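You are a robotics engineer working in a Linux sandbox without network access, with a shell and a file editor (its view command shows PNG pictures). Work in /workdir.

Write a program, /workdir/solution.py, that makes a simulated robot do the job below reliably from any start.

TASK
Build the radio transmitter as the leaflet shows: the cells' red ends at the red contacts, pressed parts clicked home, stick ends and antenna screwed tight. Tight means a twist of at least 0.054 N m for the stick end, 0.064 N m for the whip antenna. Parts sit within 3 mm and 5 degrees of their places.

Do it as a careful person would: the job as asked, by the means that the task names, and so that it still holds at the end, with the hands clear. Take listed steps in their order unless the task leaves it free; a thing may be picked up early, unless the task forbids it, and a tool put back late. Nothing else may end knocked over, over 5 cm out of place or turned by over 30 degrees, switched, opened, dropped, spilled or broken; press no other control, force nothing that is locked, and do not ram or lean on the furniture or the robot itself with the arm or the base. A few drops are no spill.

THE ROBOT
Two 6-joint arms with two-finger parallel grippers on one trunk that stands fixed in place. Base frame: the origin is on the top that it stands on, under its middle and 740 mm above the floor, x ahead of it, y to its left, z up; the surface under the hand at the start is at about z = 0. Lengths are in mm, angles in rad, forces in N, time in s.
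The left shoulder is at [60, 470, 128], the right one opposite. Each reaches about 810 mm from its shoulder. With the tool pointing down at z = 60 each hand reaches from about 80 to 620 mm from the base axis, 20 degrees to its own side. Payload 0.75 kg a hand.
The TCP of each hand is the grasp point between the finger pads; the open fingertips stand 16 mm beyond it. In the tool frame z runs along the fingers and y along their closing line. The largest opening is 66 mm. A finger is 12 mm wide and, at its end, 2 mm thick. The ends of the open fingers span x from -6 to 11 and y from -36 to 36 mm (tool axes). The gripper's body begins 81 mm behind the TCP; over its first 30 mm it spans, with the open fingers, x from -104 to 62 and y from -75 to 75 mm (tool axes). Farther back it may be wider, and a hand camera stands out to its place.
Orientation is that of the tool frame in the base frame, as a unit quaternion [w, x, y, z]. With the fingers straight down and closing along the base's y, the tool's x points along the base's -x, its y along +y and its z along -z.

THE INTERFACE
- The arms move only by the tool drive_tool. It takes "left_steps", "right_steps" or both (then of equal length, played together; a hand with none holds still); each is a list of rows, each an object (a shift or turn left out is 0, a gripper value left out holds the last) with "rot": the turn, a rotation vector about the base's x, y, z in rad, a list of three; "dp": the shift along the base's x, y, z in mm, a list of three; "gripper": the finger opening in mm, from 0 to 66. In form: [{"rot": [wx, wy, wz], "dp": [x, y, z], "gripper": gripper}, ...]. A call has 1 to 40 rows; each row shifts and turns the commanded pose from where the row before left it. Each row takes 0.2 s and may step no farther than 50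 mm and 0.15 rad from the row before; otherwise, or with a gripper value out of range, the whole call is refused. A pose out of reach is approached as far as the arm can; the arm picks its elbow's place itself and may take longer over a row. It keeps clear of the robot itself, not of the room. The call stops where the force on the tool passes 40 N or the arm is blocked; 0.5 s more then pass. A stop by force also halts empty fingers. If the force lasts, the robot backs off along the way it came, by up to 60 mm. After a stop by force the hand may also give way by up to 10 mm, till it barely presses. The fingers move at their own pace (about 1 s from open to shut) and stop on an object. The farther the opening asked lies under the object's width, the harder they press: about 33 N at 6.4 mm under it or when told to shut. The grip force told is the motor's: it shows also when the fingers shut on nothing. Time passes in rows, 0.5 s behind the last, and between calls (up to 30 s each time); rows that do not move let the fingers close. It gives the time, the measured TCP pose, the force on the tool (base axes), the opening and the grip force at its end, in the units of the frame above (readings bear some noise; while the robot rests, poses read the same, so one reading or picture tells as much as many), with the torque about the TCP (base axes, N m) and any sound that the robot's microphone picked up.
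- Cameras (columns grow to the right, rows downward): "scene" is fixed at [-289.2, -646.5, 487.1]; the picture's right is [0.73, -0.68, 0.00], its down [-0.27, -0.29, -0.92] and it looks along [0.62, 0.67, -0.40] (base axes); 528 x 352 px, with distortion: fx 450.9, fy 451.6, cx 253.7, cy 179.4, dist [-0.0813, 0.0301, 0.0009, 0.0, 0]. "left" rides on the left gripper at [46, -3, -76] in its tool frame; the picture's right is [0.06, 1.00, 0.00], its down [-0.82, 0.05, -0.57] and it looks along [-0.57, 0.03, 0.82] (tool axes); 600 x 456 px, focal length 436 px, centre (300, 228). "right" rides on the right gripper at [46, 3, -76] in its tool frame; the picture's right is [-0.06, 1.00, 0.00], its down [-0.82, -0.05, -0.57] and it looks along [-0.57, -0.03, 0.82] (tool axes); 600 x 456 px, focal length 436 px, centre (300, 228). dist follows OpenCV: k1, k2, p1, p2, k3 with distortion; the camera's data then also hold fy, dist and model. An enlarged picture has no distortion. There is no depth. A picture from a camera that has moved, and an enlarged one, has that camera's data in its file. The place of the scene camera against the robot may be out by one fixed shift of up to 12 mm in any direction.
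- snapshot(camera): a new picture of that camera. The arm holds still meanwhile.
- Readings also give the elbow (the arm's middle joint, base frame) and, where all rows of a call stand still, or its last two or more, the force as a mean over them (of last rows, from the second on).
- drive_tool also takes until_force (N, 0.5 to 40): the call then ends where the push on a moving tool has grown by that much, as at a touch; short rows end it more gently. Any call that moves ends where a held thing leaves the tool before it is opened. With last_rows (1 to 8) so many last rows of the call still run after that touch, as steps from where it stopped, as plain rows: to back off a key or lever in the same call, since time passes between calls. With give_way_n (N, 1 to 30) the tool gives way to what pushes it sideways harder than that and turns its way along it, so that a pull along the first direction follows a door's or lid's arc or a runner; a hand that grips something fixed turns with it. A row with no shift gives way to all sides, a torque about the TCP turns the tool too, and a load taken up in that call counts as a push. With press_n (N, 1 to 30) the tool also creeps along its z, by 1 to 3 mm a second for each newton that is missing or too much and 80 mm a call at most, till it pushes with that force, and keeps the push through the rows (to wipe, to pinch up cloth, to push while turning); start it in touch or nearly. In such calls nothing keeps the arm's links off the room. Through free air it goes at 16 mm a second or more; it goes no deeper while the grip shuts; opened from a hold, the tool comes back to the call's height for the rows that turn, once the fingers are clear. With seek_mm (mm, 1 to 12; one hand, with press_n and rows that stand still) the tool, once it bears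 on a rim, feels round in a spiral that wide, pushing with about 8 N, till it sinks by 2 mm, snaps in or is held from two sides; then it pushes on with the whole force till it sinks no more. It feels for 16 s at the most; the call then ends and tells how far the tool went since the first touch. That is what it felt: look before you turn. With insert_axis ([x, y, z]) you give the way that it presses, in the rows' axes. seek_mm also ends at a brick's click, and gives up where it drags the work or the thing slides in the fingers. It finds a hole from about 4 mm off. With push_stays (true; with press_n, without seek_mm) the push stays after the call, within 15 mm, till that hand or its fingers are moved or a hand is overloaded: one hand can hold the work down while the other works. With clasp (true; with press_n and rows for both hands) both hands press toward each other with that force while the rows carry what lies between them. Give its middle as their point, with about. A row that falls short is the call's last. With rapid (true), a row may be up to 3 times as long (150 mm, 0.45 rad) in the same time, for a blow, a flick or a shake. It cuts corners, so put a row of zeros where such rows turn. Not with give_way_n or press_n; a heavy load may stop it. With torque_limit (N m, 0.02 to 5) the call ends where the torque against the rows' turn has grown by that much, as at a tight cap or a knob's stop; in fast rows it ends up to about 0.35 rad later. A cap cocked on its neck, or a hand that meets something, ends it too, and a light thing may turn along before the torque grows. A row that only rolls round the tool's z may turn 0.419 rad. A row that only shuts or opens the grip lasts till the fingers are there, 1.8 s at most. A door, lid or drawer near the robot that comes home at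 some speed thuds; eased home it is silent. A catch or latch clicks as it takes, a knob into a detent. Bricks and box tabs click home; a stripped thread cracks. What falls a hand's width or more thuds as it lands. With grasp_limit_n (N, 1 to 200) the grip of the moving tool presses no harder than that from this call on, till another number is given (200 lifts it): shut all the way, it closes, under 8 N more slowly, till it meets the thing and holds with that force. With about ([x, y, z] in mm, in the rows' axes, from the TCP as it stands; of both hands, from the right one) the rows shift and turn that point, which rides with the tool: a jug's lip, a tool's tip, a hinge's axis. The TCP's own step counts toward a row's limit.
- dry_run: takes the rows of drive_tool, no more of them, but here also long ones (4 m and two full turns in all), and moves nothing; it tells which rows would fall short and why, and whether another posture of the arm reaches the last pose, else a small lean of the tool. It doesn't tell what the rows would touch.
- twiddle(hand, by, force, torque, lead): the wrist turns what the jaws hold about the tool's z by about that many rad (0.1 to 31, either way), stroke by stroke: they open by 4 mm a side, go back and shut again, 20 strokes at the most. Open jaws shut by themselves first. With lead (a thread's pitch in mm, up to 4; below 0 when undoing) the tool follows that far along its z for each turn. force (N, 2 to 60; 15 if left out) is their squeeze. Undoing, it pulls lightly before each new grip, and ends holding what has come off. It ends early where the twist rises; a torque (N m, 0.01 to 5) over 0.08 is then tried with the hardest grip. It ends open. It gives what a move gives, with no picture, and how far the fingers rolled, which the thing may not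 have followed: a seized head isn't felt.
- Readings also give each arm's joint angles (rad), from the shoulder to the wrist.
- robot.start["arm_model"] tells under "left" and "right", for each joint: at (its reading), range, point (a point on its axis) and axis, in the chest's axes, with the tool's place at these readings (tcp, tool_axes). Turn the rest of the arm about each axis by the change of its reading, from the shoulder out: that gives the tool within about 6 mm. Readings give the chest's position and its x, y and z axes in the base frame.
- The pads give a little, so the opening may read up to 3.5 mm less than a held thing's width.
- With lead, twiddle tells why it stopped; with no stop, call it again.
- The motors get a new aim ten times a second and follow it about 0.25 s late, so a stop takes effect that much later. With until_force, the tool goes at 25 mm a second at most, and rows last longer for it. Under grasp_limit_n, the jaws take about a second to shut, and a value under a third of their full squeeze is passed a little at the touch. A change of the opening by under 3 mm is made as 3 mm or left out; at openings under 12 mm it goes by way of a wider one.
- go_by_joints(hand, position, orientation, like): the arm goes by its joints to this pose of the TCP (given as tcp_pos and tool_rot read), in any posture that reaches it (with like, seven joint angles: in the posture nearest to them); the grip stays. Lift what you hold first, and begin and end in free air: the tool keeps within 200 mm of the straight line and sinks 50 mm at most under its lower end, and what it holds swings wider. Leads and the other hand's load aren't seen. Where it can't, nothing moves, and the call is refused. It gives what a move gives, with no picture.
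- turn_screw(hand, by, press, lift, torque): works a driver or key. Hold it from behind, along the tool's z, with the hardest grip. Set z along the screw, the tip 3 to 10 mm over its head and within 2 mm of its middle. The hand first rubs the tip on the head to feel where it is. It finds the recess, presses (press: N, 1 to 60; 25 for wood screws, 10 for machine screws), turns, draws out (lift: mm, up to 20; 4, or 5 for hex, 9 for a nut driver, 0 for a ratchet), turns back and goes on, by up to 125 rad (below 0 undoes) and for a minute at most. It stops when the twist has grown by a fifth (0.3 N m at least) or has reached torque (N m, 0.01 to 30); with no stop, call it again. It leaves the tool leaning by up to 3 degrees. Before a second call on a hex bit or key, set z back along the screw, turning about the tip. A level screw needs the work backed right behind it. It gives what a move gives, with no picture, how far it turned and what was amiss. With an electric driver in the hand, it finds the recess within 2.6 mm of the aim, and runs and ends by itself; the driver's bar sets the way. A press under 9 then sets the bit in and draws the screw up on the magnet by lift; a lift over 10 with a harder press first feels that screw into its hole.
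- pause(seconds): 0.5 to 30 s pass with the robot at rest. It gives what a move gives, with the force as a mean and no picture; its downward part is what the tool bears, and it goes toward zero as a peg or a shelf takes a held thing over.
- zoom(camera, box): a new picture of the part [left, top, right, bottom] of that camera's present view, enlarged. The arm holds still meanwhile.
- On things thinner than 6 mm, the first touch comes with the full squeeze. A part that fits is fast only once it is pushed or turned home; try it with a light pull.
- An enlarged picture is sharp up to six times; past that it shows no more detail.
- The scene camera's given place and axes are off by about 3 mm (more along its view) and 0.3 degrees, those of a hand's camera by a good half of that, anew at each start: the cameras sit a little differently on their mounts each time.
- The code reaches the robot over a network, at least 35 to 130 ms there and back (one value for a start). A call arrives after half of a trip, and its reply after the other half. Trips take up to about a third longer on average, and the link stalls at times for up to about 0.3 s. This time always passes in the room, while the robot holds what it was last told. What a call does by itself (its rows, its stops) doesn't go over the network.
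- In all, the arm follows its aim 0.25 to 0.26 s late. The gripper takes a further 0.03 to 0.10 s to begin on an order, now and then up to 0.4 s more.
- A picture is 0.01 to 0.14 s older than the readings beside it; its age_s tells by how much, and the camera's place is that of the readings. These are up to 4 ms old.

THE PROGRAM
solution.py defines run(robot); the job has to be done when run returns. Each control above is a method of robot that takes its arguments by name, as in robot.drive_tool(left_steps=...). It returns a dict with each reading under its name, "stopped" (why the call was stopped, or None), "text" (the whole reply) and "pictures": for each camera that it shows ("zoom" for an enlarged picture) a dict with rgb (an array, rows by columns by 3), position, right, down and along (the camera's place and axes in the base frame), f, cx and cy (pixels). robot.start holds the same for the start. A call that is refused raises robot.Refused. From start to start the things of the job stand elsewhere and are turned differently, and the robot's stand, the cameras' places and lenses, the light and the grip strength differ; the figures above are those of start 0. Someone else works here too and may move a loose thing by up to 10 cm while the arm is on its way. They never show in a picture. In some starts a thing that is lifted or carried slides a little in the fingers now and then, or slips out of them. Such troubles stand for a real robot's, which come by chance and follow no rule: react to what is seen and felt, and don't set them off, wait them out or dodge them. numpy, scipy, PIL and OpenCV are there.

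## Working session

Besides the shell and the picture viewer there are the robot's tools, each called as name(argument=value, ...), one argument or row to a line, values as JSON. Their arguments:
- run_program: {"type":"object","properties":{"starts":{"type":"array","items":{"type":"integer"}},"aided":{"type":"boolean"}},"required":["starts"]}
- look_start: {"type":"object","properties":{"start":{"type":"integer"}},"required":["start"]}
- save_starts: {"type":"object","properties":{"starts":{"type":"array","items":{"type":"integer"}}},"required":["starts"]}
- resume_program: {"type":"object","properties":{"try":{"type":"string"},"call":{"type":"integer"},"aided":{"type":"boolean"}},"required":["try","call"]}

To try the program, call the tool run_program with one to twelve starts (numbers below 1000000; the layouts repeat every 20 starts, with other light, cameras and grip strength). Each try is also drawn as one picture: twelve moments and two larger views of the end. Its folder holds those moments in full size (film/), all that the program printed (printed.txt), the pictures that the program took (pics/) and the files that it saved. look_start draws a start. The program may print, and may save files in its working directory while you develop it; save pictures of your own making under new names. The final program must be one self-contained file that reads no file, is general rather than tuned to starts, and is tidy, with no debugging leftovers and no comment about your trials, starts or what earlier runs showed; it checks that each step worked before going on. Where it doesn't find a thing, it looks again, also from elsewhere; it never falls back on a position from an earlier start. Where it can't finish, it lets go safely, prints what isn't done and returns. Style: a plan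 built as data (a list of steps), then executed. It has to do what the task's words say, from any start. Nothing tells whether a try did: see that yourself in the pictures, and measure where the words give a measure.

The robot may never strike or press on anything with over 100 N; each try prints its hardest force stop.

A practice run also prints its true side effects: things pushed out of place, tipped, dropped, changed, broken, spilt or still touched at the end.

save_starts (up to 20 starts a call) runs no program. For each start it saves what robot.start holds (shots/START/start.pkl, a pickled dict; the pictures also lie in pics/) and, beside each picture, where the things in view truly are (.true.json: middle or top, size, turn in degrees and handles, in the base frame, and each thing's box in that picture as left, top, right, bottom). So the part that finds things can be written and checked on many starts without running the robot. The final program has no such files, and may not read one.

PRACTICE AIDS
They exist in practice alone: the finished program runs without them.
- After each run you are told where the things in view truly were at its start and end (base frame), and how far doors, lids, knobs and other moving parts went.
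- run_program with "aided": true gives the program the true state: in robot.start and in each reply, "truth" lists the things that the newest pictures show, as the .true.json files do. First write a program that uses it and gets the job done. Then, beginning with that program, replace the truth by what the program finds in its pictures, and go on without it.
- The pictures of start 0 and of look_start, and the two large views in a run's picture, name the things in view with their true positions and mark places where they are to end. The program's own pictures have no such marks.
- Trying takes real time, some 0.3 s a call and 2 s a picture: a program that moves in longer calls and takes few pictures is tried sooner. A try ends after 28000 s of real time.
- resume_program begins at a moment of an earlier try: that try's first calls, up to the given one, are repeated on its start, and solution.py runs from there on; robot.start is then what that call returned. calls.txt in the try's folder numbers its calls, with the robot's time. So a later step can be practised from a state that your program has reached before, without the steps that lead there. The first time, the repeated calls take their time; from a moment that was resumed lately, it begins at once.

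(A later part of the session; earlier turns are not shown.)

```bash
cd /workdir; cat dev/mk.sh; cat dev/geom.py dev/kin.py dev/fit.py dev/shapes.py
```

```text
#!/bin/bash
# joins modules into solution.py
cd /workdir/dev; cat "$@" | grep -v -E '^from (geom|fit|kin|arm|shapes|find|bench|parts|job|work) import' > ../solution.py
import math
from itertools import pairwise, product

import cv2
import numpy as np
from scipy.optimize import least_squares
from scipy.spatial import ConvexHull
from scipy.spatial.transform import Rotation

import pickle, time, traceback  # dev
np.set_printoptions(precision=2, suppress=True, linewidth=200)  # dev
import resource  # dev
LOG, VIEWS, DEG = [], [], np.array([1, 1, 1, 57.3, 57.3, 57.3])  # dev
def note(*a):  # dev
    if not LOG: return  # dev
    print(*[round(x, 2) if isinstance(x, float) else x for x in a], file=LOG[0], flush=True)  # dev
# ---------------------------------------------------------------- poses

X, Y, Z = np.eye(3)


def rot(vector):
    return Rotation.from_rotvec(np.asarray(vector, float)).as_matrix()


def rotvec(matrix):
    return Rotation.from_matrix(matrix).as_rotvec()


def pose(position=(0, 0, 0), turn=None):
    out = np.eye(4)
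    out[:3, 3] = position
    if turn is not None:
        out[:3, :3] = turn
    return out


def flat(x, y, z=0.0, yaw=0.0):
    return pose((x, y, z), rot(Z * yaw))


def raised(t, height):
    return pose(Z * height) @ t


def inv(t):
    return pose(-t[:3, :3].T @ t[:3, 3], t[:3, :3].T)


def apply(t, points):
    return np.asarray(points, float) @ t[:3, :3].T + t[:3, 3]


def nudge(t, step):
    """The pose t shifted by step[:3] and turned by step[3:] about its own origin."""
    return pose(t[:3, 3] + step[:3], rot(step[3:]) @ t[:3, :3])


def offset(a, b):
    """The step that nudges a to b."""
    return np.r_[b[:3, 3] - a[:3, 3], rotvec(b[:3, :3] @ a[:3, :3].T)]


def norm(v):
    return float(np.linalg.norm(v))


def unit(v):
    return np.asarray(v, float) / max(norm(v), 1e-9)


def wrap(angle, period=2 * math.pi):
    return (angle + period / 2) % period - period / 2


def heading(v):
    return math.atan2(v[1], v[0])


def swing(a, b):
    """The smallest rotation that takes direction a to direction b."""
    axis = np.cross(unit(a), unit(b))
    return rot(unit(axis) * math.atan2(norm(axis), float(unit(a) @ unit(b))))


# ---------------------------------------------------------------- shapes


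class Solid:
    """A convex piece of one paint, less its holes. Its outline is what pictures are matched against."""

    def __init__(self, points, paint, holes=()):
        self.points, self.paint, self.holes = np.asarray(points, float), paint, list(holes)
        hull = ConvexHull(self.points)
        normals = hull.equations[:, :3]
        self.planes = np.unique(hull.equations.round(5), axis=0)
        face, corner = np.nonzero(hull.neighbors > np.arange(len(normals))[:, None])
        other = hull.neighbors[face, corner]
        bent = np.einsum("ij,ij->i", normals[face], normals[other]) < 0.99995
        face, corner, other = face[bent], corner[bent], other[bent]
        self.a = self.points[hull.simplices[face, (corner + 1) % 3]]
        self.b = self.points[hull.simplices[face, (corner + 2) % 3]]
        self.sides = normals[face], normals[other]
        self.centre = (self.points.min(0) + self.points.max(0)) / 2
        self.radius = np.linalg.norm(self.points - self.centre, axis=1).max()

    def moved(self, t):
        return Solid(apply(t, self.points), self.paint, [hole.moved(t) for hole in self.holes])

    def span(self, eye, rays):
        """How far each unit ray from the eye runs till it enters the piece, and till it leaves it."""
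        enter, leave = np.full((2, len(rays)), np.inf)
        to = self.centre - eye
        near = np.nonzero(to @ to - (rays @ to) ** 2 < self.radius ** 2)[0]
        if len(near):
            slope = rays[near] @ self.planes[:, :3].T
            t = -(self.planes[:, :3] @ eye + self.planes[:, 3]) / np.where(slope == 0, 1e-12, slope)
            first, last = np.where(slope < 0, t, -np.inf).max(1), np.where(slope < 0, np.inf, t).min(1)
            for hole in self.holes:
                start, end = hole.span(eye, rays[near])
                first = np.where(start < first + 0.01, np.maximum(first, end), first)
            enter[near], leave[near] = np.where((first < last - 0.01) & (first > 0), first, np.inf), last
        return enter, leave

    def edges(self, eye):
        """The edges that may bound the piece as seen from the eye, a point beside each, and which side that is on."""
        facing = [np.einsum("ij,ij->i", side, eye - self.a) > 0 for side in self.sides]
        yield self.a[facing[0] != facing[1]], self.b[facing[0] != facing[1]], self.centre, 1
        for hole in self.holes:
            mouth = np.einsum("ij,ij->i", *hole.sides) < 0.5
            yield hole.a[mouth], hole.b[mouth], hole.centre, -1

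    def distance(self, points):
        """Roughly how far points lie outside the piece."""
        return (points @ self.planes[:, :3].T + self.planes[:, 3]).max(-1)


def slab(x, y, z, paint, corner=0.0, holes=()):
    """A box over the ranges x, y and z, its upright edges rounded by corner."""
    ring = [(cx + corner * math.cos(a), cy + corner * math.sin(a))
            for k, (cx, cy) in enumerate([(x[1] - corner, y[1] - corner), (x[0] + corner, y[1] - corner),
                                          (x[0] + corner, y[0] + corner), (x[1] - corner, y[0] + corner)])
            for a in (k + np.linspace(0, 1, 5 if corner else 1)) * math.pi / 2]
    return Solid([(px, py, pz) for px, py in ring for pz in z], paint, holes)


def lathe(profile, paint, at=(0, 0), sides=32, holes=()):
    """An upright round piece; the profile lists (radius, height)."""
    angles = np.arange(sides) * 2 * math.pi / sides
    return Solid([(at[0] + r * math.cos(a), at[1] + r * math.sin(a), z) for r, z in profile for a in angles],
                 paint, holes)


def bar(profile, span, paint, place=None):
    """A profile of (x, z) drawn out along y, then placed."""
    points = [(x, y, z) for x, z in profile for y in span]
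    return Solid(points if place is None else apply(place, points), paint)


def fence(centre, inner, wall, z, lead, paint):
    """Four walls round a pocket of half sizes inner, their top inner edges bevelled by lead."""
    walls = []
    for k in range(4):
        near, half = inner[k % 2], inner[1 - k % 2] + wall
        profile = [(near, z[0]), (near + wall, z[0]), (near + wall, z[1]), (near + lead[0], z[1]),
                   (near, z[1] - lead[1])]
        walls.append(bar(profile, (-half, half), paint, flat(*centre, 0, k * math.pi / 2)))
    return walls


def cloud(solids):
    """Points along the edges of a shape, about 1.5 mm apart."""
    points = np.vstack([np.linspace(a, b, int(norm(b - a) / 1.5) + 2) for s in solids for a, b in zip(s.a, s.b)])
    return points[np.unique((points / 1.2).round(), axis=0, return_index=True)[1]]
from geom import *

# ---------------------------------------------------------------- the arms' geometry

SHOULDER = {"left": np.array([60.0, 470.0, 128.0]), "right": np.array([60.0, -470.0, 128.0])}
UPPER_ARM, FOREARM, HAND = np.array([60.0, 0.0, 300.0]), 300.0, 199.7
LIMITS = np.array([[-1.335, -1.7, 0.42, -3.0, 0.12, -3.05], [1.335, 1.17, 3.05, 3.0, 2.15, 3.05]])
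TOOL = rot(Y * math.pi / 2)


def chain(side, q):
    """The tool's pose, and each joint's axis and a point on it."""
    turn, point = np.eye(3), SHOULDER[side]
    axes, points = [], []
    for axis, angle, link in zip((Z, Y, Y, X, Y, X), q - (0, 0, math.pi / 2, 0, 0, 0),
                                 (0 * X, UPPER_ARM, FOREARM * X, 0 * X, 0 * X, HAND * X)):
        axes.append(turn @ axis)
        points.append(point)
        i, j = (1, 2) if axis is X else (2, 0) if axis is Y else (0, 1)
        step = np.eye(3)
        step[i, i] = step[j, j] = math.cos(angle)
        step[j, i], step[i, j] = math.sin(angle), -math.sin(angle)
        turn = turn @ step
        point = point + turn @ link
    return pose(point, turn @ TOOL), np.array(axes), np.array(points)


def forward(side, q):
    return chain(side, q)[0]


def jacobian(side, q):
    tool, axes, points = chain(side, q)
    return np.c_[np.cross(axes, tool[:3, 3] - points), axes].T


def backward(side, tool):
    """Joint angles for a tool pose; beyond the reach the arm comes out straight."""
    wrist = tool[:3, 3] - HAND * tool[:3, 2] - SHOULDER[side]
    waist, span, upper = heading(wrist), norm(wrist), norm(UPPER_ARM)
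    crank = math.atan2(UPPER_ARM[0], UPPER_ARM[2])
    bend = math.acos(np.clip((span ** 2 - upper ** 2 - FOREARM ** 2) / (2 * upper * FOREARM), -1, 1))
    lift = math.atan2(norm(wrist[:2]), wrist[2]) - crank \
        - math.atan2(FOREARM * math.sin(bend), upper + FOREARM * math.cos(bend))
    m = (rot(Z * waist) @ rot(Y * (lift + bend + crank - math.pi / 2))).T @ tool[:3, :3] @ TOOL.T
    return np.array([waist, lift, bend + crank, math.atan2(m[1, 0], -m[2, 0]),
                     math.acos(np.clip(m[0, 0], -1, 1)), math.atan2(m[0, 1], m[0, 2])])


def grip_turn(azimuth, lean=0.0):
    """A tool pointing down, its camera toward azimuth; lean swings the fingertips to the camera's side."""
    return rot(Z * (azimuth - math.pi)) @ rot(Y * lean) @ np.diag([-1.0, 1.0, -1.0])
from geom import *

# ---------------------------------------------------------------- matching shapes to pictures

HUES = {"red": (1, -.6, -.4), "blue": (-.7, -.3, 1), "green": (-.6, 1, -.4), "yellow": (.55, .45, -1),
        "orange": (1, -.1, -.9)}


def blur(image, sigma):
    return cv2.GaussianBlur(np.float32(image), (0, 0), sigma)


def tone(paint, rgb):
    """How much colours look like a paint; only differences of it mean anything."""
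    light = rgb.mean(-1) + 12
    if paint in HUES:
        return np.clip(rgb @ np.array(HUES[paint], np.float32) / light, -0.2, 1.0)
    return {"black": -0.6, "white": 0.6}.get(paint, 0.0) * np.log(light)


class Picture:
    def __init__(self, data):
        self.raw = data["rgb"].astype(np.float32)
        self.rgb = blur(self.raw, 0.8)
        self.f, self.middle = data["f"], np.array([data["cx"], data["cy"]])
        self.size = np.array(self.rgb.shape[1::-1])

    def project(self, points):
        """Pixels of points given in the camera's frame."""
        return self.f * points[..., :2] / np.maximum(points[..., 2:], 1.0) + self.middle

    def rays(self, pixels):
        pixels = np.asarray(pixels, float)
        rays = np.concatenate([(pixels - self.middle) / self.f, np.ones(pixels.shape[:-1] + (1,))], -1)
        return rays / np.linalg.norm(rays, axis=-1, keepdims=True)

    def colours(self, pixels, layer=None):
        return cv2.remap(self.rgb if layer is None else layer, np.float32(pixels - 0.5), None, cv2.INTER_LINEAR,
                         borderMode=cv2.BORDER_REPLICATE)

    def creases(self):
        """1 where the picture has a sharp edge, else 0; soft shadows don't count."""
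        light, scale = np.log(self.raw + 25), 0.55 + self.f / 1500
        ripple = blur(np.abs(blur(light, scale) - blur(light, 2 * scale)).max(-1), scale)
        return np.float32(ripple > 0.008 + 2.2 * np.median(ripple))


def first_hits(solids, at, rays):
    """Index and distance of the piece that each camera ray meets first (-1: none)."""
    eye = inv(at)[:3, 3]
    depths = np.array([s.span(eye, rays @ at[:3, :3])[0] for s in solids])
    return np.where(np.isfinite(depths.min(0)), depths.argmin(0), -1), depths.min(0)


def outline(solids, at, picture, blinds=(), spacing=7.0):
    """Visible outline points of a shape posed at `at` in the camera's frame.

    Gives the points, their outward directions in the picture, and the paints inside and outside.
    blinds lists (solids, pose) of other things that may stand in the way.
    """
    eye = inv(at)[:3, 3]
    points, normals, owners = [], [], []
    for k, (a, b, beside, side) in ((k, e) for k, s in enumerate(solids) if s.paint != "blind" for e in s.edges(eye)):
        pa, pb = picture.project(apply(at, a)), picture.project(apply(at, b))
        length = np.minimum(np.linalg.norm(pb - pa, axis=1), 4000) + 1e-6
        ends = np.cumsum(length)
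        along = np.arange(spacing / 2, length.sum(), spacing)
        e = np.searchsorted(ends, along)
        share = ((along - ends[e]) / length[e] + 1)[:, None]
        normal = (pb - pa)[e][:, ::-1] * (1, -1)
        normal /= np.linalg.norm(normal, axis=1, keepdims=True) + 1e-9
        outward = side * np.einsum("ij,ij->i", normal, pa[e] - picture.project(apply(at, beside)))
        points.append(a[e] + (b - a)[e] * share)
        normals.append(normal * np.sign(outward)[:, None])
        owners.append(np.full(len(e), k))
    points, normals, owners = map(np.concatenate, (points, normals, owners))
    seen = apply(at, points)
    pixels = picture.project(seen)
    keep = (seen[:, 2] > 20) & np.all((pixels > 6) & (pixels < picture.size - 6), axis=1)
    points, normals, owners, pixels, seen = (v[keep] for v in (points, normals, owners, pixels, seen))
    far = np.linalg.norm(seen, axis=1)
    rays = picture.rays(pixels[None] + np.array([-0.3, 0.3, -2.0, 2.0])[:, None, None] * normals).reshape(-1, 3)
    hits = first_hits(solids, at, rays)[0].reshape(4, -1)
    paints = np.array([s.paint for s in solids] + ["none"])[hits]
    sliver = (paints[1] != paints[3]) & (paints[0] != "orange")  # the module's edge stands out even beside a sliver
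    keep = (hits[0] == owners) & (paints[0] == paints[2]) & ~sliver
    keep &= (paints[0] != paints[1]) & (paints[1] != "blind")
    for others, where in blinds:
        keep &= np.all(first_hits(others, where, rays[2 * len(far):])[1].reshape(2, -1) > far - 1, axis=0)
    return points[keep], normals[keep], paints[0][keep], paints[1][keep]


def match(picture, pixels, normals, inside, outside, reach):
    """The edge that suits each outline point best within reach: its distance in pixels and its strength."""
    step = max(1.0, reach / 24)
    count = int(reach / step) + 4
    along = np.arange(-count, count + 1) * step
    grid = pixels[:, None] + along[None, :, None] * normals[:, None]
    beside = normals[:, None, ::-1] * (1.2, -1.2)
    colours = (picture.colours(grid) + picture.colours(grid + beside) + picture.colours(grid - beside)) / 3
    change = np.linalg.norm(colours[:, 2:] - colours[:, :-2], axis=2)
    before, here, after = change[:, :-2], change[:, 1:-1], change[:, 2:]
    strength = np.zeros_like(here)
    for paints in set(zip(inside, outside)):
        rows = (inside == paints[0]) & (outside == paints[1])
        near, far = (paint.split()[0] for paint in paints)
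        tones = tone(near, colours[rows]) - tone(far, colours[rows])
        light = tone("white", colours[rows])
        either_way = 2 if near in (far, "steel") else 0.5 if far == "steel" else 0
        strength[rows] = tones[:, :-4] - tones[:, 4:] + either_way * np.abs(light[:, :-4] - light[:, 4:])
    strength = np.where((here >= before) & (here > after) & (here > 3), np.clip(strength, 0, 0.8), 0)
    best = (np.sqrt(strength) * np.exp(-(along[2:-2] / reach) ** 2)).argmax(1)
    pick = np.arange(len(best)), best
    bend = np.minimum(before[pick] + after[pick] - 2 * here[pick], -1e-6)
    fine = np.clip(0.5 * (before[pick] - after[pick]) / bend, -0.5, 0.5)
    return along[2:-2][best] + fine * step, strength[pick]


def spread(shift, turn):
    """Weights that hold a pose to within shift (mm) and turn (degrees), each one number or three."""
    return np.diag(1 / np.r_[np.ones(3) * shift, np.radians(np.ones(3) * turn)] ** 2)


def loosen(weights, shift, turn):
    return np.linalg.inv(np.linalg.inv(weights) + np.linalg.inv(spread(shift, turn)))


def in_axes(weights, t):
    """The same weights, told in the axes that the pose t is given in."""
    axes = np.kron(np.eye(2), t[:3, :3])
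    return axes @ weights @ axes.T


class Fit:
    """A shape's pose in the camera's frame, with how much of its outline the pictures bear out."""

    def __init__(self, at, share, count, weights):
        self.at, self.share, self.count, self.weights = at, share, count, weights


def fit_shape(solids, guess, pictures, doubt=4.0, prior=None, blinds=(), spacing=7.0):
    """Moves a shape from the guess till its outline lies on the pictures' edges.

    doubt: how far off the guess may be, in mm. prior: (pose, weights) in the camera's frame.
    """
    at = guess
    anchor, hold = prior or (guess, spread(15, 10))
    share, count, weights = 0.0, 0, hold
    for stage in range(12):
        distance = max(norm(apply(at, solids[0].centre)), 40)
        reaches = [max(2.5, doubt * 0.55 ** stage * p.f / distance) for p in pictures]
        rows = []
        for picture, reach in zip(pictures, reaches):
            points, normals, inside, outside = outline(solids, at, picture, blinds, spacing * (1 if reach < 6 else 1.5))
            if len(points):
                pixels = picture.project(apply(at, points))
                shift, strength = match(picture, pixels, normals, inside, outside, reach)
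                edge = (pixels + shift[:, None] * normals - picture.middle) / picture.f
                rows.append(np.c_[points, normals, edge, np.minimum(strength / 0.3, 1) * (strength > 0.04),
                                  np.tile([picture.f, reach], (len(points), 1))])
        if not rows or sum(map(len, rows)) < 8:
            return Fit(at, 0.0, 0, hold)
        rows = np.vstack(rows)
        points, normals, edge, trust, f, reach = rows[:, :3], rows[:, 3:5], rows[:, 5:7], *rows[:, 7:].T
        for scale in (1.0, 0.6, 0.4, 0.3):
            seen = apply(at, points)
            plane = seen[:, :2] / seen[:, 2:]
            miss = f * np.einsum("ij,ij->i", normals, edge - plane)
            slope = np.c_[normals, -np.einsum("ij,ij->i", normals, plane)] * (f / seen[:, 2])[:, None]
            jacobian = np.c_[slope, np.cross(seen - at[:3, 3], slope)]
            weight = trust / (1 + (miss / (reach * scale)) ** 2) ** 2 / (0.8 * reach) ** 2
            weights = jacobian.T @ (jacobian * weight[:, None]) + hold
            at = nudge(at, np.linalg.solve(weights, jacobian.T @ (weight * miss) + hold @ offset(at, anchor)))
        good = (trust > 0.15) & (np.abs(miss) < 1.0 + f / 1500)
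        share, count = float(good.mean()), int(good.sum())
        if max(reaches) <= 2.5:
            break
    return Fit(at, share, count, weights)
from geom import *

# ---------------------------------------------------------------- the kit's shapes, each about the middle of its foot


def case_floor():
    """What lies inside the open case."""
    solids = [slab((-82, 82), (-60, 60), (3, 6.5), "green"), slab((-10, 10), (25, 33), (6.5, 7), "blind")]
    solids += fence((0, 16), (14.5, 18.5), 2.6, (6.5, 11.5), (1.5, 2.5), "black")
    for side, paint in ((-1, "red"), (1, "blue")):
        solids += fence((50 * side, 20), (23.4, 23.4), 2.7, (6.5, 14.55), (1.5, 2.5), paint)
        for end, contact in ((1, "red"), (-1, "black")):
            solids.append(bar([(33.15, 6.5), (37.6, 6.5), (37.6, 25.5), (36.6, 25.5), (33.15, 23.8)], (-8, 8), contact,
                              flat(42 * side, -38, 0, (1 - end) * math.pi / 2)))
            x = 42 * side + 22 * end
            solids.append(slab((x - 3, x + 3), (-47.25, -28.75), (6.5, 10.25), "grey"))
            solids += [bar([(9.25, 6.5), (12.5, 6.5), (12.5, 21.8), (11.5, 21.8), (9.25, 18.8)], (-3, 3), "grey",
                           flat(x, -38, 0, k * math.pi / 2)) for k in (-1, 1)]
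    return solids


def case_shell():
    """The case's walls and the three posts that stand out of it."""
    solids = [bar([(near - 3, 3), (near, 3), (near, 30), (near - 3, 30)], (8 - half, half - 8), "black",
                  flat(0, 0, 0, k * math.pi / 2)) for k, (near, half) in enumerate([(88, 66), (66, 88)] * 2)]
    for side in (-1, 1):
        solids.append(slab(sorted((88 * side, 94 * side)), (-50, 42), (0, 28), "blind"))
        solids += [slab(sorted((80 * side, 88 * side)), sorted((58 * end, 66 * end)), (0, 30), "blind")
                   for end in (-1, 1)]
        solids += [lathe([(5.5, 6.5), (5.5, 30), (4, 35)], "blind", (74 * side, 54), 12),
                   lathe([(2.76, 30), (2.76, 41.8), (1.76, 42.8)], "steel", (74 * side, 54), 24)]
    return solids + [lathe([(6, 6.5), (6, 30)], "blind", (0, 54), 12), lathe([(4.77, 30), (4.77, 35.1)], "yellow", (0, 54), 24),
                     lathe([(3.08, 35.1), (3.08, 41.9), (2.08, 42.9)], "yellow", (0, 54), 24)]


def gimbal_shape(paint):
    ring = lathe([(20.2, 20.8), (20.2, 29.6), (19, 30.8)], paint, sides=48,
                 holes=[lathe([(15.95, 20.8), (15.95, 30.8)], paint, sides=48)])
    return [slab((-22.9, 22.9), (-22.9, 22.9), (0, 20.8), "black", 0.6), ring,
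            lathe([(13.5, 20.8), (13.5, 28.6), (9.5, 30.8), (4.5, 32.6)], "black"),
            lathe([(4.5, 28), (4.5, 35.6)], "black", sides=16),
            lathe([(2.05, 35.6), (2.05, 43.1), (0.85, 44.3)], "steel", sides=16),
            *(lathe([(1.9, 20), (1.9, 21.5)], "white", (x, y), 16) for x in (-19.2, 19.2) for y in (-19.2, 19.2))]


def plate_shape():
    holes = [lathe([(r, 0), (r, 3.1)], "white", at, 48 if r > 10 else 24)
             for r, at in ((20.9, (-50, 20)), (20.9, (50, 20)), (5.15, (-74, 54)), (5.15, (74, 54)), (5.55, (0, 54)))]
    return [slab((-88, 88), (-66, 66), (0, 3.1), "white", 7.1, holes), slab((-12, 12), (-9, 33), (3.1, 16.2), "white", 3),
            lathe([(6, 15), (6, 16.25)], "black", (0, 20)), *fence((0, -36), (29.5, 15.5), 2.6, (3.1, 6.85), (1.5, 2.5), "black")]


MODULE = [slab((-13.07, 13.07), (-17.05, 17.05), (3.3, 14.5), "orange", 0.5), slab((-14.05, 14.05), (-18, 18), (0, 3.3), "blue"),
          *(slab((x - 0.95, x + 0.95), (-15.05, 15.05), (14.5, 17.75), "orange") for x in range(-10, 11, 5))]
SCREEN = [slab((-29, 29), (-14.9, 14.9), (0, 11.5), "black", 0.3), slab((-25.15, 25.15), (-11.55, 11.55), (11, 11.9), "white")]
CELL = [solid.moved(pose(9 * Z, rot(Y * math.pi / 2))) for solid in (
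    lathe([(8.1, -32.4), (8.87, -31.6), (8.87, 22.3)], "green", sides=40),
    lathe([(9, 22.3), (9, 31.4), (8.2, 32.2)], "red", sides=40),
    lathe([(4.1, 32.2), (4.1, 32.5)], "white", sides=24), lathe([(7.2, -32.5), (7.2, -31.4)], "white"))]
KNOB = [lathe([(8.5, 0), (8.5, 13.9)], "yellow", sides=48), lathe([(8.1, 13.9), (7.2, 15)], "yellow bevel", sides=48),
        lathe([(7.2, 14.9), (7.2, 15.02)], "yellow top", sides=48)]
STICK = [lathe([(6, 0), (6, 19)], "steel", sides=40), lathe([(5.65, 19), (5, 20)], "steel bevel", sides=40),
         lathe([(5, 19.9), (5, 20.02)], "steel top", sides=40)]
ANTENNA = [lathe([(7.3, 0), (7.65, 0.6), (7.65, 13.25), (7.3, 13.85)], "yellow", sides=40),
           lathe([(5.87, 13.85), (4.65, 65.5), (3, 69)], "black")]
FINGER = Solid([(8.1, 0.3, 16), (-2.1, 0.3, 16), (8.1, 1.9, 16), (-2.1, 1.9, 16), (24, 0.3, -60), (-15, 0.3, -60),
                (29, 25, -60), (-15, 25, -60)], "black")
FINGERS = [FINGER, Solid(FINGER.points * (1, -1, 1), "black")]
```

```bash
cd /workdir; cat dev/arm.py dev/find.py
```

```text
from kin import *
from fit import *
from shapes import *

# ---------------------------------------------------------------- moving and looking

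SAG = np.array([0, -15, -8, 0, 0, 0]) * 1e-3  # a resting joint's command minus its angle
PLAY = np.array([2, 9, 5, 2, 2.5, 2.5]) * 1e-3  # how far friction lets the command run ahead of that
STIFFNESS = np.array([70, 265, 235, 30, 50, 10]) * 1e3  # N mm a radian
HAND_CORNERS = np.array([(x, y, z) for x in (-104, 62) for y in (-75, 75) for z in (-81, -130)]
                        + [(x, y, 16) for x in (-3, 9) for y in (-36, 36)], float)
HAND_BALLS = np.array([(0, y, z, radius) for y in (-30, 30) for z, radius in ((-35, 13), (-87, 26), (-165, 64))])


class Trouble(Exception):
    """A step did not go as it should."""


def turn_of(quaternion):
    return Rotation.from_quat(np.roll(quaternion, -1)).as_matrix()


def camera_of(data):
    axes = np.array([data["right"], data["down"], data["along"]]).T
    return pose(data["position"], Rotation.from_matrix(axes).as_matrix())


def overreach(tool):
    """How far the hand stands out beyond the far edge of the work, where the leaflet leans."""
    corners = apply(tool, HAND_CORNERS)
    return max(0.0, float((corners[:, 0] - 0.45 * corners[:, 2]).max()) - 395)


class Arm:
    """One arm with its camera. Poses are true ones: the readings put right by the calibration."""

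    def __init__(self, robot, side):
        self.robot, self.side, self.sign = robot, side, 1 if side == "left" else -1
        self.bias, self.way = np.zeros(6), np.zeros(6)  # what the joints' readings lack, and the way each last moved
        self.glide = []  # the upward force that friction feigns while the tool sinks freely
        self.held, self.heard, self.sightings, self.floor = None, [], [], 85.0
        self.lost = {}  # where parts were last known to be before they got loose, by their names
        self.views, self.gone = [], None  # the last survey of its side of the table, and points on what has left since
        self.stale = True
        self.take(robot.start)
        self.read_mount = inv(forward(side, self.read)) @ camera_of(robot.start["pictures"][side])
        self.mount, self.lens = self.read_mount, Picture(robot.start["pictures"][side])

    def take(self, reply):
        side, sign = self.side, -self.sign
        q = np.array(reply[side + "_joint angles"])[[0, 1, 3, 4, 5, 6]] * (sign, 1, 1, sign, 1, sign)
        miss = np.r_[reply[side + "_tcp_pos"] - forward(side, q)[:3, 3], np.zeros(6)]
        self.read = q + np.linalg.lstsq(np.vstack([jacobian(side, q)[:3], 200 * np.eye(6)]), miss, rcond=None)[0]
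        self.width, self.force = reply[side + "_width"], np.array(reply[side + "_contact_force"])
        self.reply = reply
        self.heard += [line[7:] for line in reply["text"].splitlines() if line.startswith("heard: ")]
        [note("   SAID", side, l[:150]) for l in reply["text"].splitlines() if not l.startswith(("left_", "right_", "chest", "time", "stops so", "left joints", "right joints", "pict"))] if reply is not self.robot.start else 0  # dev
        return reply

    @property
    def tool(self):
        return forward(self.side, self.read + self.bias)

    @property
    def eye(self):
        return self.tool @ self.mount

    def margin(self, tool):
        """How far a pose is from the joints' limits, in rad, and from the arm's own foot, 200 mm counting as one."""
        q, balls = backward(self.side, tool) - self.bias, apply(tool, HAND_BALLS[:, :3])
        apart = np.hypot(np.linalg.norm(balls[:, :2] - SHOULDER[self.side][:2], axis=1), np.maximum(balls[:, 2] - 43, 0))
        return float(min((q - LIMITS[0]).min(), (LIMITS[1] - q).min(), ((apart - HAND_BALLS[:, 3]).min() - 136) / 200))

    def drive(self, rows, **options):
        reply = self.take(self.robot.drive_tool(**{self.side + "_steps": rows}, **options))
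        if self.held and self.width < self.held.width * 0.6 - 1:
            name, self.held = self.held.kind.name, None
            self.lost[name] = self.tool[:3, 3]
            raise Trouble("the %s slipped out of the fingers" % name)
        return reply

    def move(self, goal, pace=45.0, opening=None):
        """One straight move, with each joint's sag and friction allowed for."""
        want = backward(self.side, goal) - self.bias

        def along(start, end, shares):
            """Poses on the straight line, drawn toward the joints' own path as far as the reach asks for it."""
            a, b = forward(self.side, start)[:3, 3], forward(self.side, end)[:3, 3]
            for bow in (0, 0.5, 1):
                path = [forward(self.side, start + t * (end - start)) for t in shares]
                path = [pose(bow * p[:3, 3] + (1 - bow) * (a + t * (b - a)), p[:3, :3]) for t, p in zip(shares, path)]
                waists, _, elbows = np.array([backward(self.side, p)[:3] for p in path]).T
                if elbows.min() > min(start[2], end[2], LIMITS[0, 2] + 0.1) - 0.02 \
                        and np.abs(waists).max() < max(abs(start[0]), abs(end[0]), LIMITS[1, 0]) + 0.005:
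                    break
            return path

        arrival = want - backward(self.side, along(self.read, want, [0.8])[0])
        way = np.where(np.abs(want - self.read) > 6e-4, np.sign(arrival), self.way)
        start, end = self.read + SAG + PLAY * self.way, want + SAG + PLAY * way
        steps = np.array([offset(a, b) for a, b in pairwise(along(start, end, np.linspace(0, 1, 9)))])
        spin = 0.135 if self.held and self.held.kind.radius > 60 else 0.33
        count = int(max(8 * np.linalg.norm(steps[:, :3], axis=1).max() / pace, np.abs(end - start)[:5].max() / 0.17,
                        8 * np.linalg.norm(steps[:, 3:], axis=1).max() / spin)) + 1
        rows = [{"dp": list(step[:3]), "rot": list(step[3:])}
                for step in (offset(a, b) for a, b in pairwise(along(start, end, np.linspace(0, 1, count + 1))))]
        if opening is not None:
            rows[0]["gripper"] = float(opening)
        self.way, rapid = way, any(norm(row["rot"]) > 0.148 for row in rows)
        rows += [{}] * (1 + rapid)
        for first in range(0, len(rows), 40):
            reply = self.drive(rows[first:first + 40], rapid=rapid)
            if reply["stopped"]:
                break
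        return reply

    def shift(self, step, turn=(0, 0, 0), pace=20.0, opening=None, **options):
        """A plain shift of the command, for short ways; the fingers first go to the opening, if one is given."""
        before, height, count = self.read, self.tool[2, 3], int(max(norm(step) / pace, norm(turn) / 0.1)) + 1
        rows = [{"dp": list(np.divide(step, count)), "rot": list(np.divide(turn, count))}] * count
        self.drive(([] if opening is None else [{"gripper": float(min(opening, 66))}]) + rows, **options)
        self.way = np.where(np.abs(self.read - before) > 2e-3, np.sign(self.read - before), self.way)
        if height - self.tool[2, 3] > max(-0.85 * step[2], 4):
            self.glide = self.glide[-6:] + [self.force[2]]

    def load(self):
        """How hard the tool bears on something under it, after a way down."""
        return max(0.0, self.force[2] - np.median(self.glide or [5.0]))

    def lowest(self, tool):
        """How far the hand, with what it holds, reaches below the TCP."""
        points = [HAND_CORNERS] + ([apply(self.held.in_hand, self.held.corners)] if self.held else [])
        return float(-(np.vstack(points) @ tool[2, :3]).min())

    def travel(self, goal, floor=None, opening=None):
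        """Goes to the goal: up, across with the hand above the floor height, and down."""
        here, floor = self.tool, floor or self.floor
        if norm(offset(here, goal)[:2]) > 12 or norm(offset(here, goal)[3:]) > 0.15:
            ends = [pose(Z * max(0.0, floor + self.lowest(t) - t[2, 3])) @ t for t in (here, goal)]
            if ends[0][2, 3] > here[2, 3] + 5:
                self.move(ends[0], pace=25)
            if ends[1][2, 3] > goal[2, 3] + 5:
                self.move(ends[1], opening=opening)
        reply = self.move(goal, pace=30 if self.held else 45, opening=opening)
        note("travel short", self.side, reply["stopped"], offset(self.tool, goal)) if reply["stopped"] or "reach" in reply["text"] else None  # dev
        if reply["stopped"] or norm(offset(self.tool, goal)[:3]) > 25:
            raise Trouble("the %s hand was held up on its way" % self.side)

    def descend(self, goal, heights, opening=None):
        """Comes down onto the goal by way of these heights, put right at each. False if something is in the way."""
        for k, height in enumerate(heights):
            miss = offset(self.tool, raised(goal, height))
            miss[2] *= not 0 < miss[2] < 3
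            turning = k == 0 and miss[2] < -5 and norm(miss[3:]) > 0.008
            self.shift(miss[:3], miss[3:] * turning, opening=None if k else opening)
            note("   down", height, offset(pose(Z * height) @ goal, self.tool) * DEG, self.force, self.load())  # dev
            short = self.tool[2, 3] - goal[2, 3] - height
            if self.reply["stopped"] or (short > 1.8 and self.load() > 6.5):
                return False
        return short < 9

    def comfort(self, tool):
        """How well a pose suits the arm: joints off their limits, the hand away from the leaflet, a short way."""
        margin = self.margin(tool)
        roll = abs(backward(self.side, tool)[5] - self.read[5])
        return min(margin, 0.2) - (margin < 0) - 0.005 * overreach(tool) - 0.008 * roll

    def gaze(self, point, distance, azimuths=np.arange(12) * math.pi / 6, leans=(0.6, 0.45), spare=(0,)):
        """The most comfortable pose in which the camera looks at the point; lean 0.6 looks straight down.

        spare lists by how much the distance may grow where the arm has no room otherwise.
        """
        options = []
        for azimuth, lean, more in product(azimuths, leans, spare):
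            turn = grip_turn(azimuth, lean)
            tool = pose(point - turn @ (self.mount[:3, 2] * (distance + more) + self.mount[:3, 3]), turn)
            options.append((self.comfort(tool) - 0.001 * more - 0.2 * abs(lean - leans[0]) - (overreach(tool) > 5), tool))
        score, tool = max(options, key=lambda o: o[0])
        return tool if score > -0.5 else None

    def give(self):
        """How the soft joints let the tool shift and turn for each newton that pushes it up."""
        slope = jacobian(self.side, self.read)
        return slope @ (slope[2] / STIFFNESS)

    def press(self, level, entered, most):
        """Pushes straight down till something clicks or the load is `most`; lightly while the TCP is more than
        `entered` above its level at the end of the way.

        Under the load the tool would drift and lean, so the command is led against that. The push is taken off
        again. Gives how far above `level` the TCP was under the load.
        """
        give, up = self.give(), np.eye(6)[2]
        softness, drift = give[2], give / give[2] - up
        lag, led, blocked = softness * max(self.load() - 2, 0), 0.0, 0.0
        while not self.clicked() and self.force[2] < 36 and self.tool[2, 3] > level - 4 \
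                and lag < softness * (most if self.tool[2, 3] < level + entered else min(most, 8)):
            height, down = self.tool[2, 3], 1.5 + blocked
            step = -down * up - drift * (lag + blocked * down - led)
            led = lag + blocked * down
            if self.drive([{"dp": list(step[:3]), "rot": list(step[3:])}, {}])["stopped"]:
                return self.tool[2, 3] - level
            blocked = np.clip(1 - (height - self.tool[2, 3]) / down, 0, 1)
            lag = max(0.0, lag + down - (height - self.tool[2, 3]))
            note("   press", lag / softness, self.tool[2, 3] - level, self.tool[:2, 3], self.force, self.width)  # dev
        height, step = self.tool[2, 3], lag * up + led * drift
        self.shift(step[:3], step[3:], pace=5)
        return height - level

    def clicked(self):
        return any("snap" in sound or "click" in sound for sound in self.heard)

    def lean(self, force):
        """Bears down with so many newtons more. Gives the turn that the command now has against the tool."""
        step = -self.give() * force
        self.shift(step[:3], step[3:], pace=3)
        return rot(step[3:])

    def twist(self, angle, lead):
        """Turns the held part clockwise about its own axis. Gives the torque that it meets."""
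        axis = lead @ forward(self.side, self.read + SAG + PLAY * self.way)[:3, 2]
        about, rows = forward(self.side, self.read)[:3, 0] * self.held.in_hand[0, 3], int(angle / 0.28) + 1
        self.drive([{"rot": list(axis * angle / rows)}] * rows + [{}] * 3, about=list(about), rapid=True)
        return self.reply[self.side + "_torque"][2]

    def torque(self):
        """The torque about the upright, as a mean of several readings."""
        return float(np.mean([self.drive([{}, {}])[self.side + "_torque"][2] for _ in range(4)]))

    def grip(self, opening, squeeze=200):
        self.drive([{"gripper": float(opening)}, {}], grasp_limit_n=squeeze)

    def let_go(self, opening, lift=35.0):
        self.held = None
        self.shift(lift * Z, pace=10, opening=opening)

    def picture(self, points=None):
        """A picture from the hand's camera, enlarged round the points if they are given."""
        if points is None:
            data = self.robot.snapshot(camera=self.side)["pictures"][self.side]
        else:
            size = self.lens.size
            pixels = np.clip(self.lens.project(apply(inv(self.eye), points)), 0, size)
            half = size / 2 * np.clip((np.ptp(pixels, axis=0) / size).max(), 0.25, 1.0)
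            middle = np.clip((pixels.min(0) + pixels.max(0)) / 2, half, size - half)
            box = [int(round(v)) for v in (*(middle - half), *(middle + half))]
            data = self.robot.zoom(camera=self.side, box=box)["pictures"]["zoom"]
        self.read = backward(self.side, camera_of(data) @ inv(self.read_mount))
        self.last = data  # dev
        return Picture(data)

    def blinds(self):
        """The fingers, and what they hold, in the camera's frame."""
        tool = inv(self.mount)
        out = [([finger], tool @ flat(0, sign * (self.width / 2 - 1.5), 1.5)) for finger, sign in zip(FINGERS, (1, -1))]
        return out + ([(self.held.solids, tool @ self.held.in_hand)] if self.held else [])

    def calibrate(self):
        """Finds the joints' bias and the camera's mount from the sightings of the case, which lies flat on the table.

        Sightings are kept in one list for each place where the case stood. Gives the last of those places.
        """
        waist = np.eye(6)[0] * self.bias[0]  # one arm alone can't tell its waist's bias
        doubt = np.r_[np.radians([1, 1, 1.2, 3, 3, 3]), [1.5] * 3, [0.005] * 3, 1.0, [1e3, 1e3, 10] * len(self.sightings)]
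        values, columns = np.zeros(len(doubt)), range(13, len(doubt), 3)
        for k, ((read, found), *_) in zip(columns, self.sightings):
            case = forward(self.side, read + self.bias) @ self.mount @ found.at
            values[k:k + 3] = *case[:2, 3], heading(case[:3, 0])
        for stage in range(6):
            weights, pull = np.diag(doubt ** -2.0), -values * doubt ** -2.0 * (np.arange(len(doubt)) < 13)
            for k, read, found in ((k, *sighting) for k, series in zip(columns, self.sightings) for sighting in series):
                tool, axes, points = chain(self.side, read + waist + values[:6])
                eye = tool @ nudge(self.read_mount, values[6:12])
                case, own = eye @ found.at, tool[:3, :3].T
                slope = np.zeros((6, len(doubt)))
                slope[:, :6] = np.c_[np.cross(axes, case[:3, 3] - points), axes].T
                slope[:3, 6:9] = own.T
                slope[:, 9:12] = np.c_[np.cross(own, case[:3, 3] - eye[:3, 3]), own].T
                slope[[2, 0, 1, 5], [12, k, k + 1, k + 2]] = -1
                miss = offset(case, flat(*values[k:k + 2], values[12], values[k + 2]))
                trust = loosen(in_axes(found.weights, eye), 0.3, 0.12)
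                trust /= 1 + max(0.0, miss @ trust @ miss / 20 - 1) * (stage > 2)
                weights += slope.T @ trust @ slope
                pull += slope.T @ trust @ miss
            values += np.linalg.solve(weights, pull)
        self.bias, self.mount = waist + values[:6], nudge(self.read_mount, values[6:12])
        return flat(*values[-3:-1], values[12], values[-1])
from arm import *

# ---------------------------------------------------------------- finding things


class View:
    """A hand camera's picture, with the place it was taken from and what stands in its way."""

    def __init__(self, arm, points=None):
        self.picture = arm.picture(points)
        self.arm, self.read, self.blinds = arm, arm.read, arm.blinds()
        self.data = arm.last  # dev
        VIEWS.append(0)  # dev

    @property
    def eye(self):
        return forward(self.arm.side, self.read + self.arm.bias) @ self.arm.mount

    def ground(self, height, pitch):
        """A grid on the table under what the picture shows at that height."""
        eye = self.eye
        drop = eye[2, 3] - height
        return ground_grid(eye[:3, 3] + eye[:3, 2] * drop / -eye[2, 2], 300 * drop / self.picture.f, pitch, 3)

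    def colours(self, points, layer=None):
        """The colours at points in the room, and whether those are in sight."""
        seen = apply(inv(self.eye), points)
        pixels = self.picture.project(seen)
        clear = np.all((pixels > 1) & (pixels < self.picture.size - 1), axis=-1) & (seen[..., 2] > 20)
        rays = self.picture.rays(pixels[clear])
        free = np.ones(len(rays), bool)
        for solids, at in self.blinds:
            free &= first_hits(solids, at, rays)[0] < 0
        clear[clear] = free
        return self.picture.colours(pixels, layer), clear

    def fit(self, solids, guess, doubt, hold, spacing=7.0, blinds=()):
        """Fits a shape that the weights `hold` (room axes) tie to the guess."""
        back = inv(self.eye)
        found = fit_shape(solids, back @ guess, [self.picture], doubt, (back @ guess, in_axes(hold, back)),
                          self.blinds + [(others, back @ at) for others, at in blinds], spacing)
        found.place, found.hold = self.eye @ found.at, loosen(in_axes(found.weights, self.eye), 0.4, 0.2)
        return found

    def painted(self, solids, place):
        """Whether the picture has a shape's colours where the shape would be."""
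        at = inv(self.eye) @ place
        corners = self.picture.project(apply(at, np.vstack([s.points for s in solids])))
        pixels = np.dstack(np.meshgrid(*np.linspace(corners.min(0), corners.max(0), 40).T)).reshape(-1, 2)
        hits = first_hits(solids, at, self.picture.rays(pixels))[0]
        paints = np.array([s.paint.split()[0] for s in solids])[hits[hits >= 0]]
        colours = self.picture.colours(pixels[None, hits >= 0])[0]
        hues = {hue: tone(hue, colours) for hue in HUES}
        shares = [np.mean(hues[paint][paints == paint] > 0.3) if paint in HUES
                  else np.mean(np.max(list(hues.values()), axis=0)[paints == paint] < 0.6)
                  for paint in set(paints) if np.mean(paints == paint) > 0.1]
        note("   painted", np.array(shares))  # dev
        return min(shares) > 0.3


def ground_grid(centre, half, pitch, z):
    x, y = np.meshgrid(*(c + pitch * np.arange(-int(half / pitch), int(half / pitch) + 1) for c in centre[:2]))
    return np.dstack([x, y, np.full_like(x, z)])


def stencil(solids, rest):
    """A resting shape seen from above, a pixel to the mm: each paint's mask and height, and the shape's surround."""
    corners = apply(rest, np.vstack([s.points for s in solids]))
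    grid = ground_grid((0, 0), np.linalg.norm(corners[:, :2], axis=1).max() + 8, 1.0, 0.0)
    rays = grid.reshape(-1, 3) - 5000 * Z
    hits, depths = first_hits(solids, pose(-5000 * Z) @ rest, rays / np.linalg.norm(rays, axis=1, keepdims=True))
    paints = np.array([s.paint.split()[0] for s in solids] + ["none"])[hits].reshape(grid.shape[:2])
    window = cv2.dilate(np.uint8(paints != "none"), cv2.getStructuringElement(cv2.MORPH_ELLIPSE, (13, 13))) > 0
    masks = {p: paints == p for p in np.unique(paints) if p not in ("none", "blind", "grey")}
    masks = {p: m for p, m in masks.items() if m.sum() > 0.025 * window.sum()}
    return masks, {p: 5000 - float(np.median(depths[m.ravel()])) for p, m in masks.items()}, window


def spots(views, solids, rest, period, count=4):
    """Where a shape lying as `rest` may be in the views: (score, pose), the best first.

    period: the turn after which the shape looks the same, 0 if it is round.
    """
    masks, heights, window = stencil(solids, rest)
    pitch = 3.0 if len(window) > 150 else 1.5
    middle, size = (len(window) - 1) / 2, int(len(window) / pitch) // 2 * 2 + 1
    yaws = np.arange(0, period - 0.01, math.radians(10 if len(window) > 55 else 22.5)) if period else [0.0]
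    shares = {p: m.sum() ** 0.5 / sum(other.sum() ** 0.5 for other in masks.values()) for p, m in masks.items()}
    stamps = {}
    for paint, mask in masks.items():
        rim = blur(mask, 1.0) - blur(mask, 2 * pitch)
        stamps[paint] = blur(mask / mask.sum() - (window & ~mask) / (window & ~mask).sum(), 1.0), rim / np.abs(rim).sum()
    kernels = []
    for yaw in yaws:
        turn = pitch * rot(-Z * yaw)[:2, :2]
        warp = np.c_[turn, middle - turn @ [size // 2, size // 2]]
        kernels.append({p: [cv2.warpAffine(s, warp, (size, size), flags=cv2.WARP_INVERSE_MAP | cv2.INTER_LINEAR) * pitch ** 2
                            for s in pair] for p, pair in stamps.items()})
    found = []
    for view in views:
        eye = view.eye
        grid = view.ground(min(heights.values()), pitch)
        clear = view.colours(grid + min(heights.values()) * Z)[1]
        if clear.sum() < 100:
            continue
        scores = np.zeros((len(yaws),) + clear.shape)
        for paint, height in heights.items():
            layer = np.float32(tone(paint, view.picture.rgb))
            tones = view.picture.colours(view.picture.project(apply(inv(eye), grid + height * Z)), layer)
            tones = np.float32(np.where(clear, tones, np.median(tones[clear])))
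            rims = np.tanh((tones - blur(tones, 2.0)) / 0.04) * clear
            for score, kernel in zip(scores, kernels):
                area, rim = kernel[paint]
                score += shares[paint] * (np.tanh(cv2.filter2D(tones, -1, area) / 0.3) + cv2.filter2D(rims, -1, rim)) / 2
        found += peaks(scores * clear, grid, yaws, rest)
    return best_apart(found, count)


def peaks(scores, grid, yaws, rest):
    best = scores.max(0)
    return [(float(best[row, column]), flat(*grid[row, column], yaws[scores[:, row, column].argmax()]) @ rest)
            for row, column in np.argwhere((best >= cv2.dilate(best, np.ones((11, 11)))) & (best > 0.08))]


def best_apart(found, count):
    kept = []
    for spot in sorted(found, key=lambda s: -s[0]):
        if len(kept) < count and all(norm(spot[1][:2, 3] - other[1][:2, 3]) > 12 for other in kept):
            kept.append(spot)
    return kept


def knurled_spots(views, lying, level, count):
    """Where a stick end may be. Steel has no colour, so it goes by the run of the edges: stripes, or a ring."""
    points = ground_grid((0, 0), 18, 1.0, 0.0)[..., :2] @ (1, 1j)
    yaws, stamps = np.arange(24 if lying else 1) * math.pi / 24, []
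    for yaw in yaws:
        along, across = np.abs((points / np.exp(1j * yaw)).real), np.abs((points / np.exp(1j * yaw)).imag)
        if lying:
            zones = (-0.6, (along < 9) & (across < 5.5)), (0.4, np.exp(-(along - 10) ** 2) * (across < 5)), \
                (0.3, (along > 12) & (across < 6))
        else:
            zones = (1.1, np.exp(-2 * (np.abs(points) - 5.6) ** 2)),
        turn = np.exp(2j * (yaw if lying else np.angle(points)))
        stamps.append(turn * sum(weight * zone / zone.sum() for weight, zone in zones))
    found, height = [], level + (6 if lying else 20)
    for view in views:
        light = blur(np.log(view.picture.raw.mean(-1) + 12), 0.3 + 0.25 * view.picture.f / view.eye[2, 3])
        fine = view.ground(height, 0.5)
        light = view.picture.colours(view.picture.project(apply(inv(view.eye), fine + height * Z)), light)
        slope = np.gradient(light, axis=1) + 1j * np.gradient(light, axis=0)
        run = slope ** 2 / (np.abs(slope) ** 2 + (0.012 + 3 * np.median(np.abs(slope))) ** 2)
        clear = view.colours(fine[::2, ::2] + height * Z)[1]
        run = [blur(part, 0.8)[::2, ::2] * clear for part in (run.real, run.imag)]
        scores = np.array([cv2.filter2D(run[0], -1, s.real) + cv2.filter2D(run[1], -1, s.imag) for s in stamps])
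        found += peaks(scores * clear, fine[::2, ::2], yaws, pose(level * Z))
    return best_apart(found, count)


def stripes(view, place):
    """Puts the place of a lying stick end right by its stripes, keeping its height. Gives it, and how striped it is."""
    grid = ground_grid((0, 0), 16, 0.1, 6.0)
    for stage in range(4):
        light = view.picture.colours(view.picture.project(apply(inv(view.eye) @ place, grid)), view.picture.raw).mean(-1)
        if stage % 2 == 0:
            slope = np.gradient(blur(light[100:-100, 100:-100], 1.5))
            place = place @ flat(0, 0, 0, np.angle(((slope[0] - 1j * slope[1]) ** 2).sum()) / 2)
            continue
        ripple = light - cv2.GaussianBlur(light, (1, 9), 1)
        profile = ripple[:, 100:-100].mean(1)
        row = np.convolve(np.minimum(np.abs(profile), 2.5), np.ones(127), "valid").argmax()
        ripple, profile = ripple[row:row + 127], profile[row:row + 127]
        likeness = np.clip(profile @ ripple / (profile @ profile + 1e-6), 0, 0.6) / 0.6
        column = np.convolve(likeness, np.ones(191), "valid").argmax()
        place = place @ flat(*grid[row + 63, column + 95, :2])
        grid[..., 2] += np.sqrt(np.maximum(36 - grid[..., 1] ** 2, 0))
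    inside = np.abs(np.arange(len(likeness)) - column - 95) <= 95
    covered = np.convolve(np.abs(profile) > 0.4, np.ones(7), "same") > 0
    in_sight = view.colours(apply(place, grid[120:201:20, 60:261:20]))[1]
    return place, float((likeness[inside].mean() - likeness[~inside].mean()) * covered.mean() * in_sight.mean()) ** 2
```

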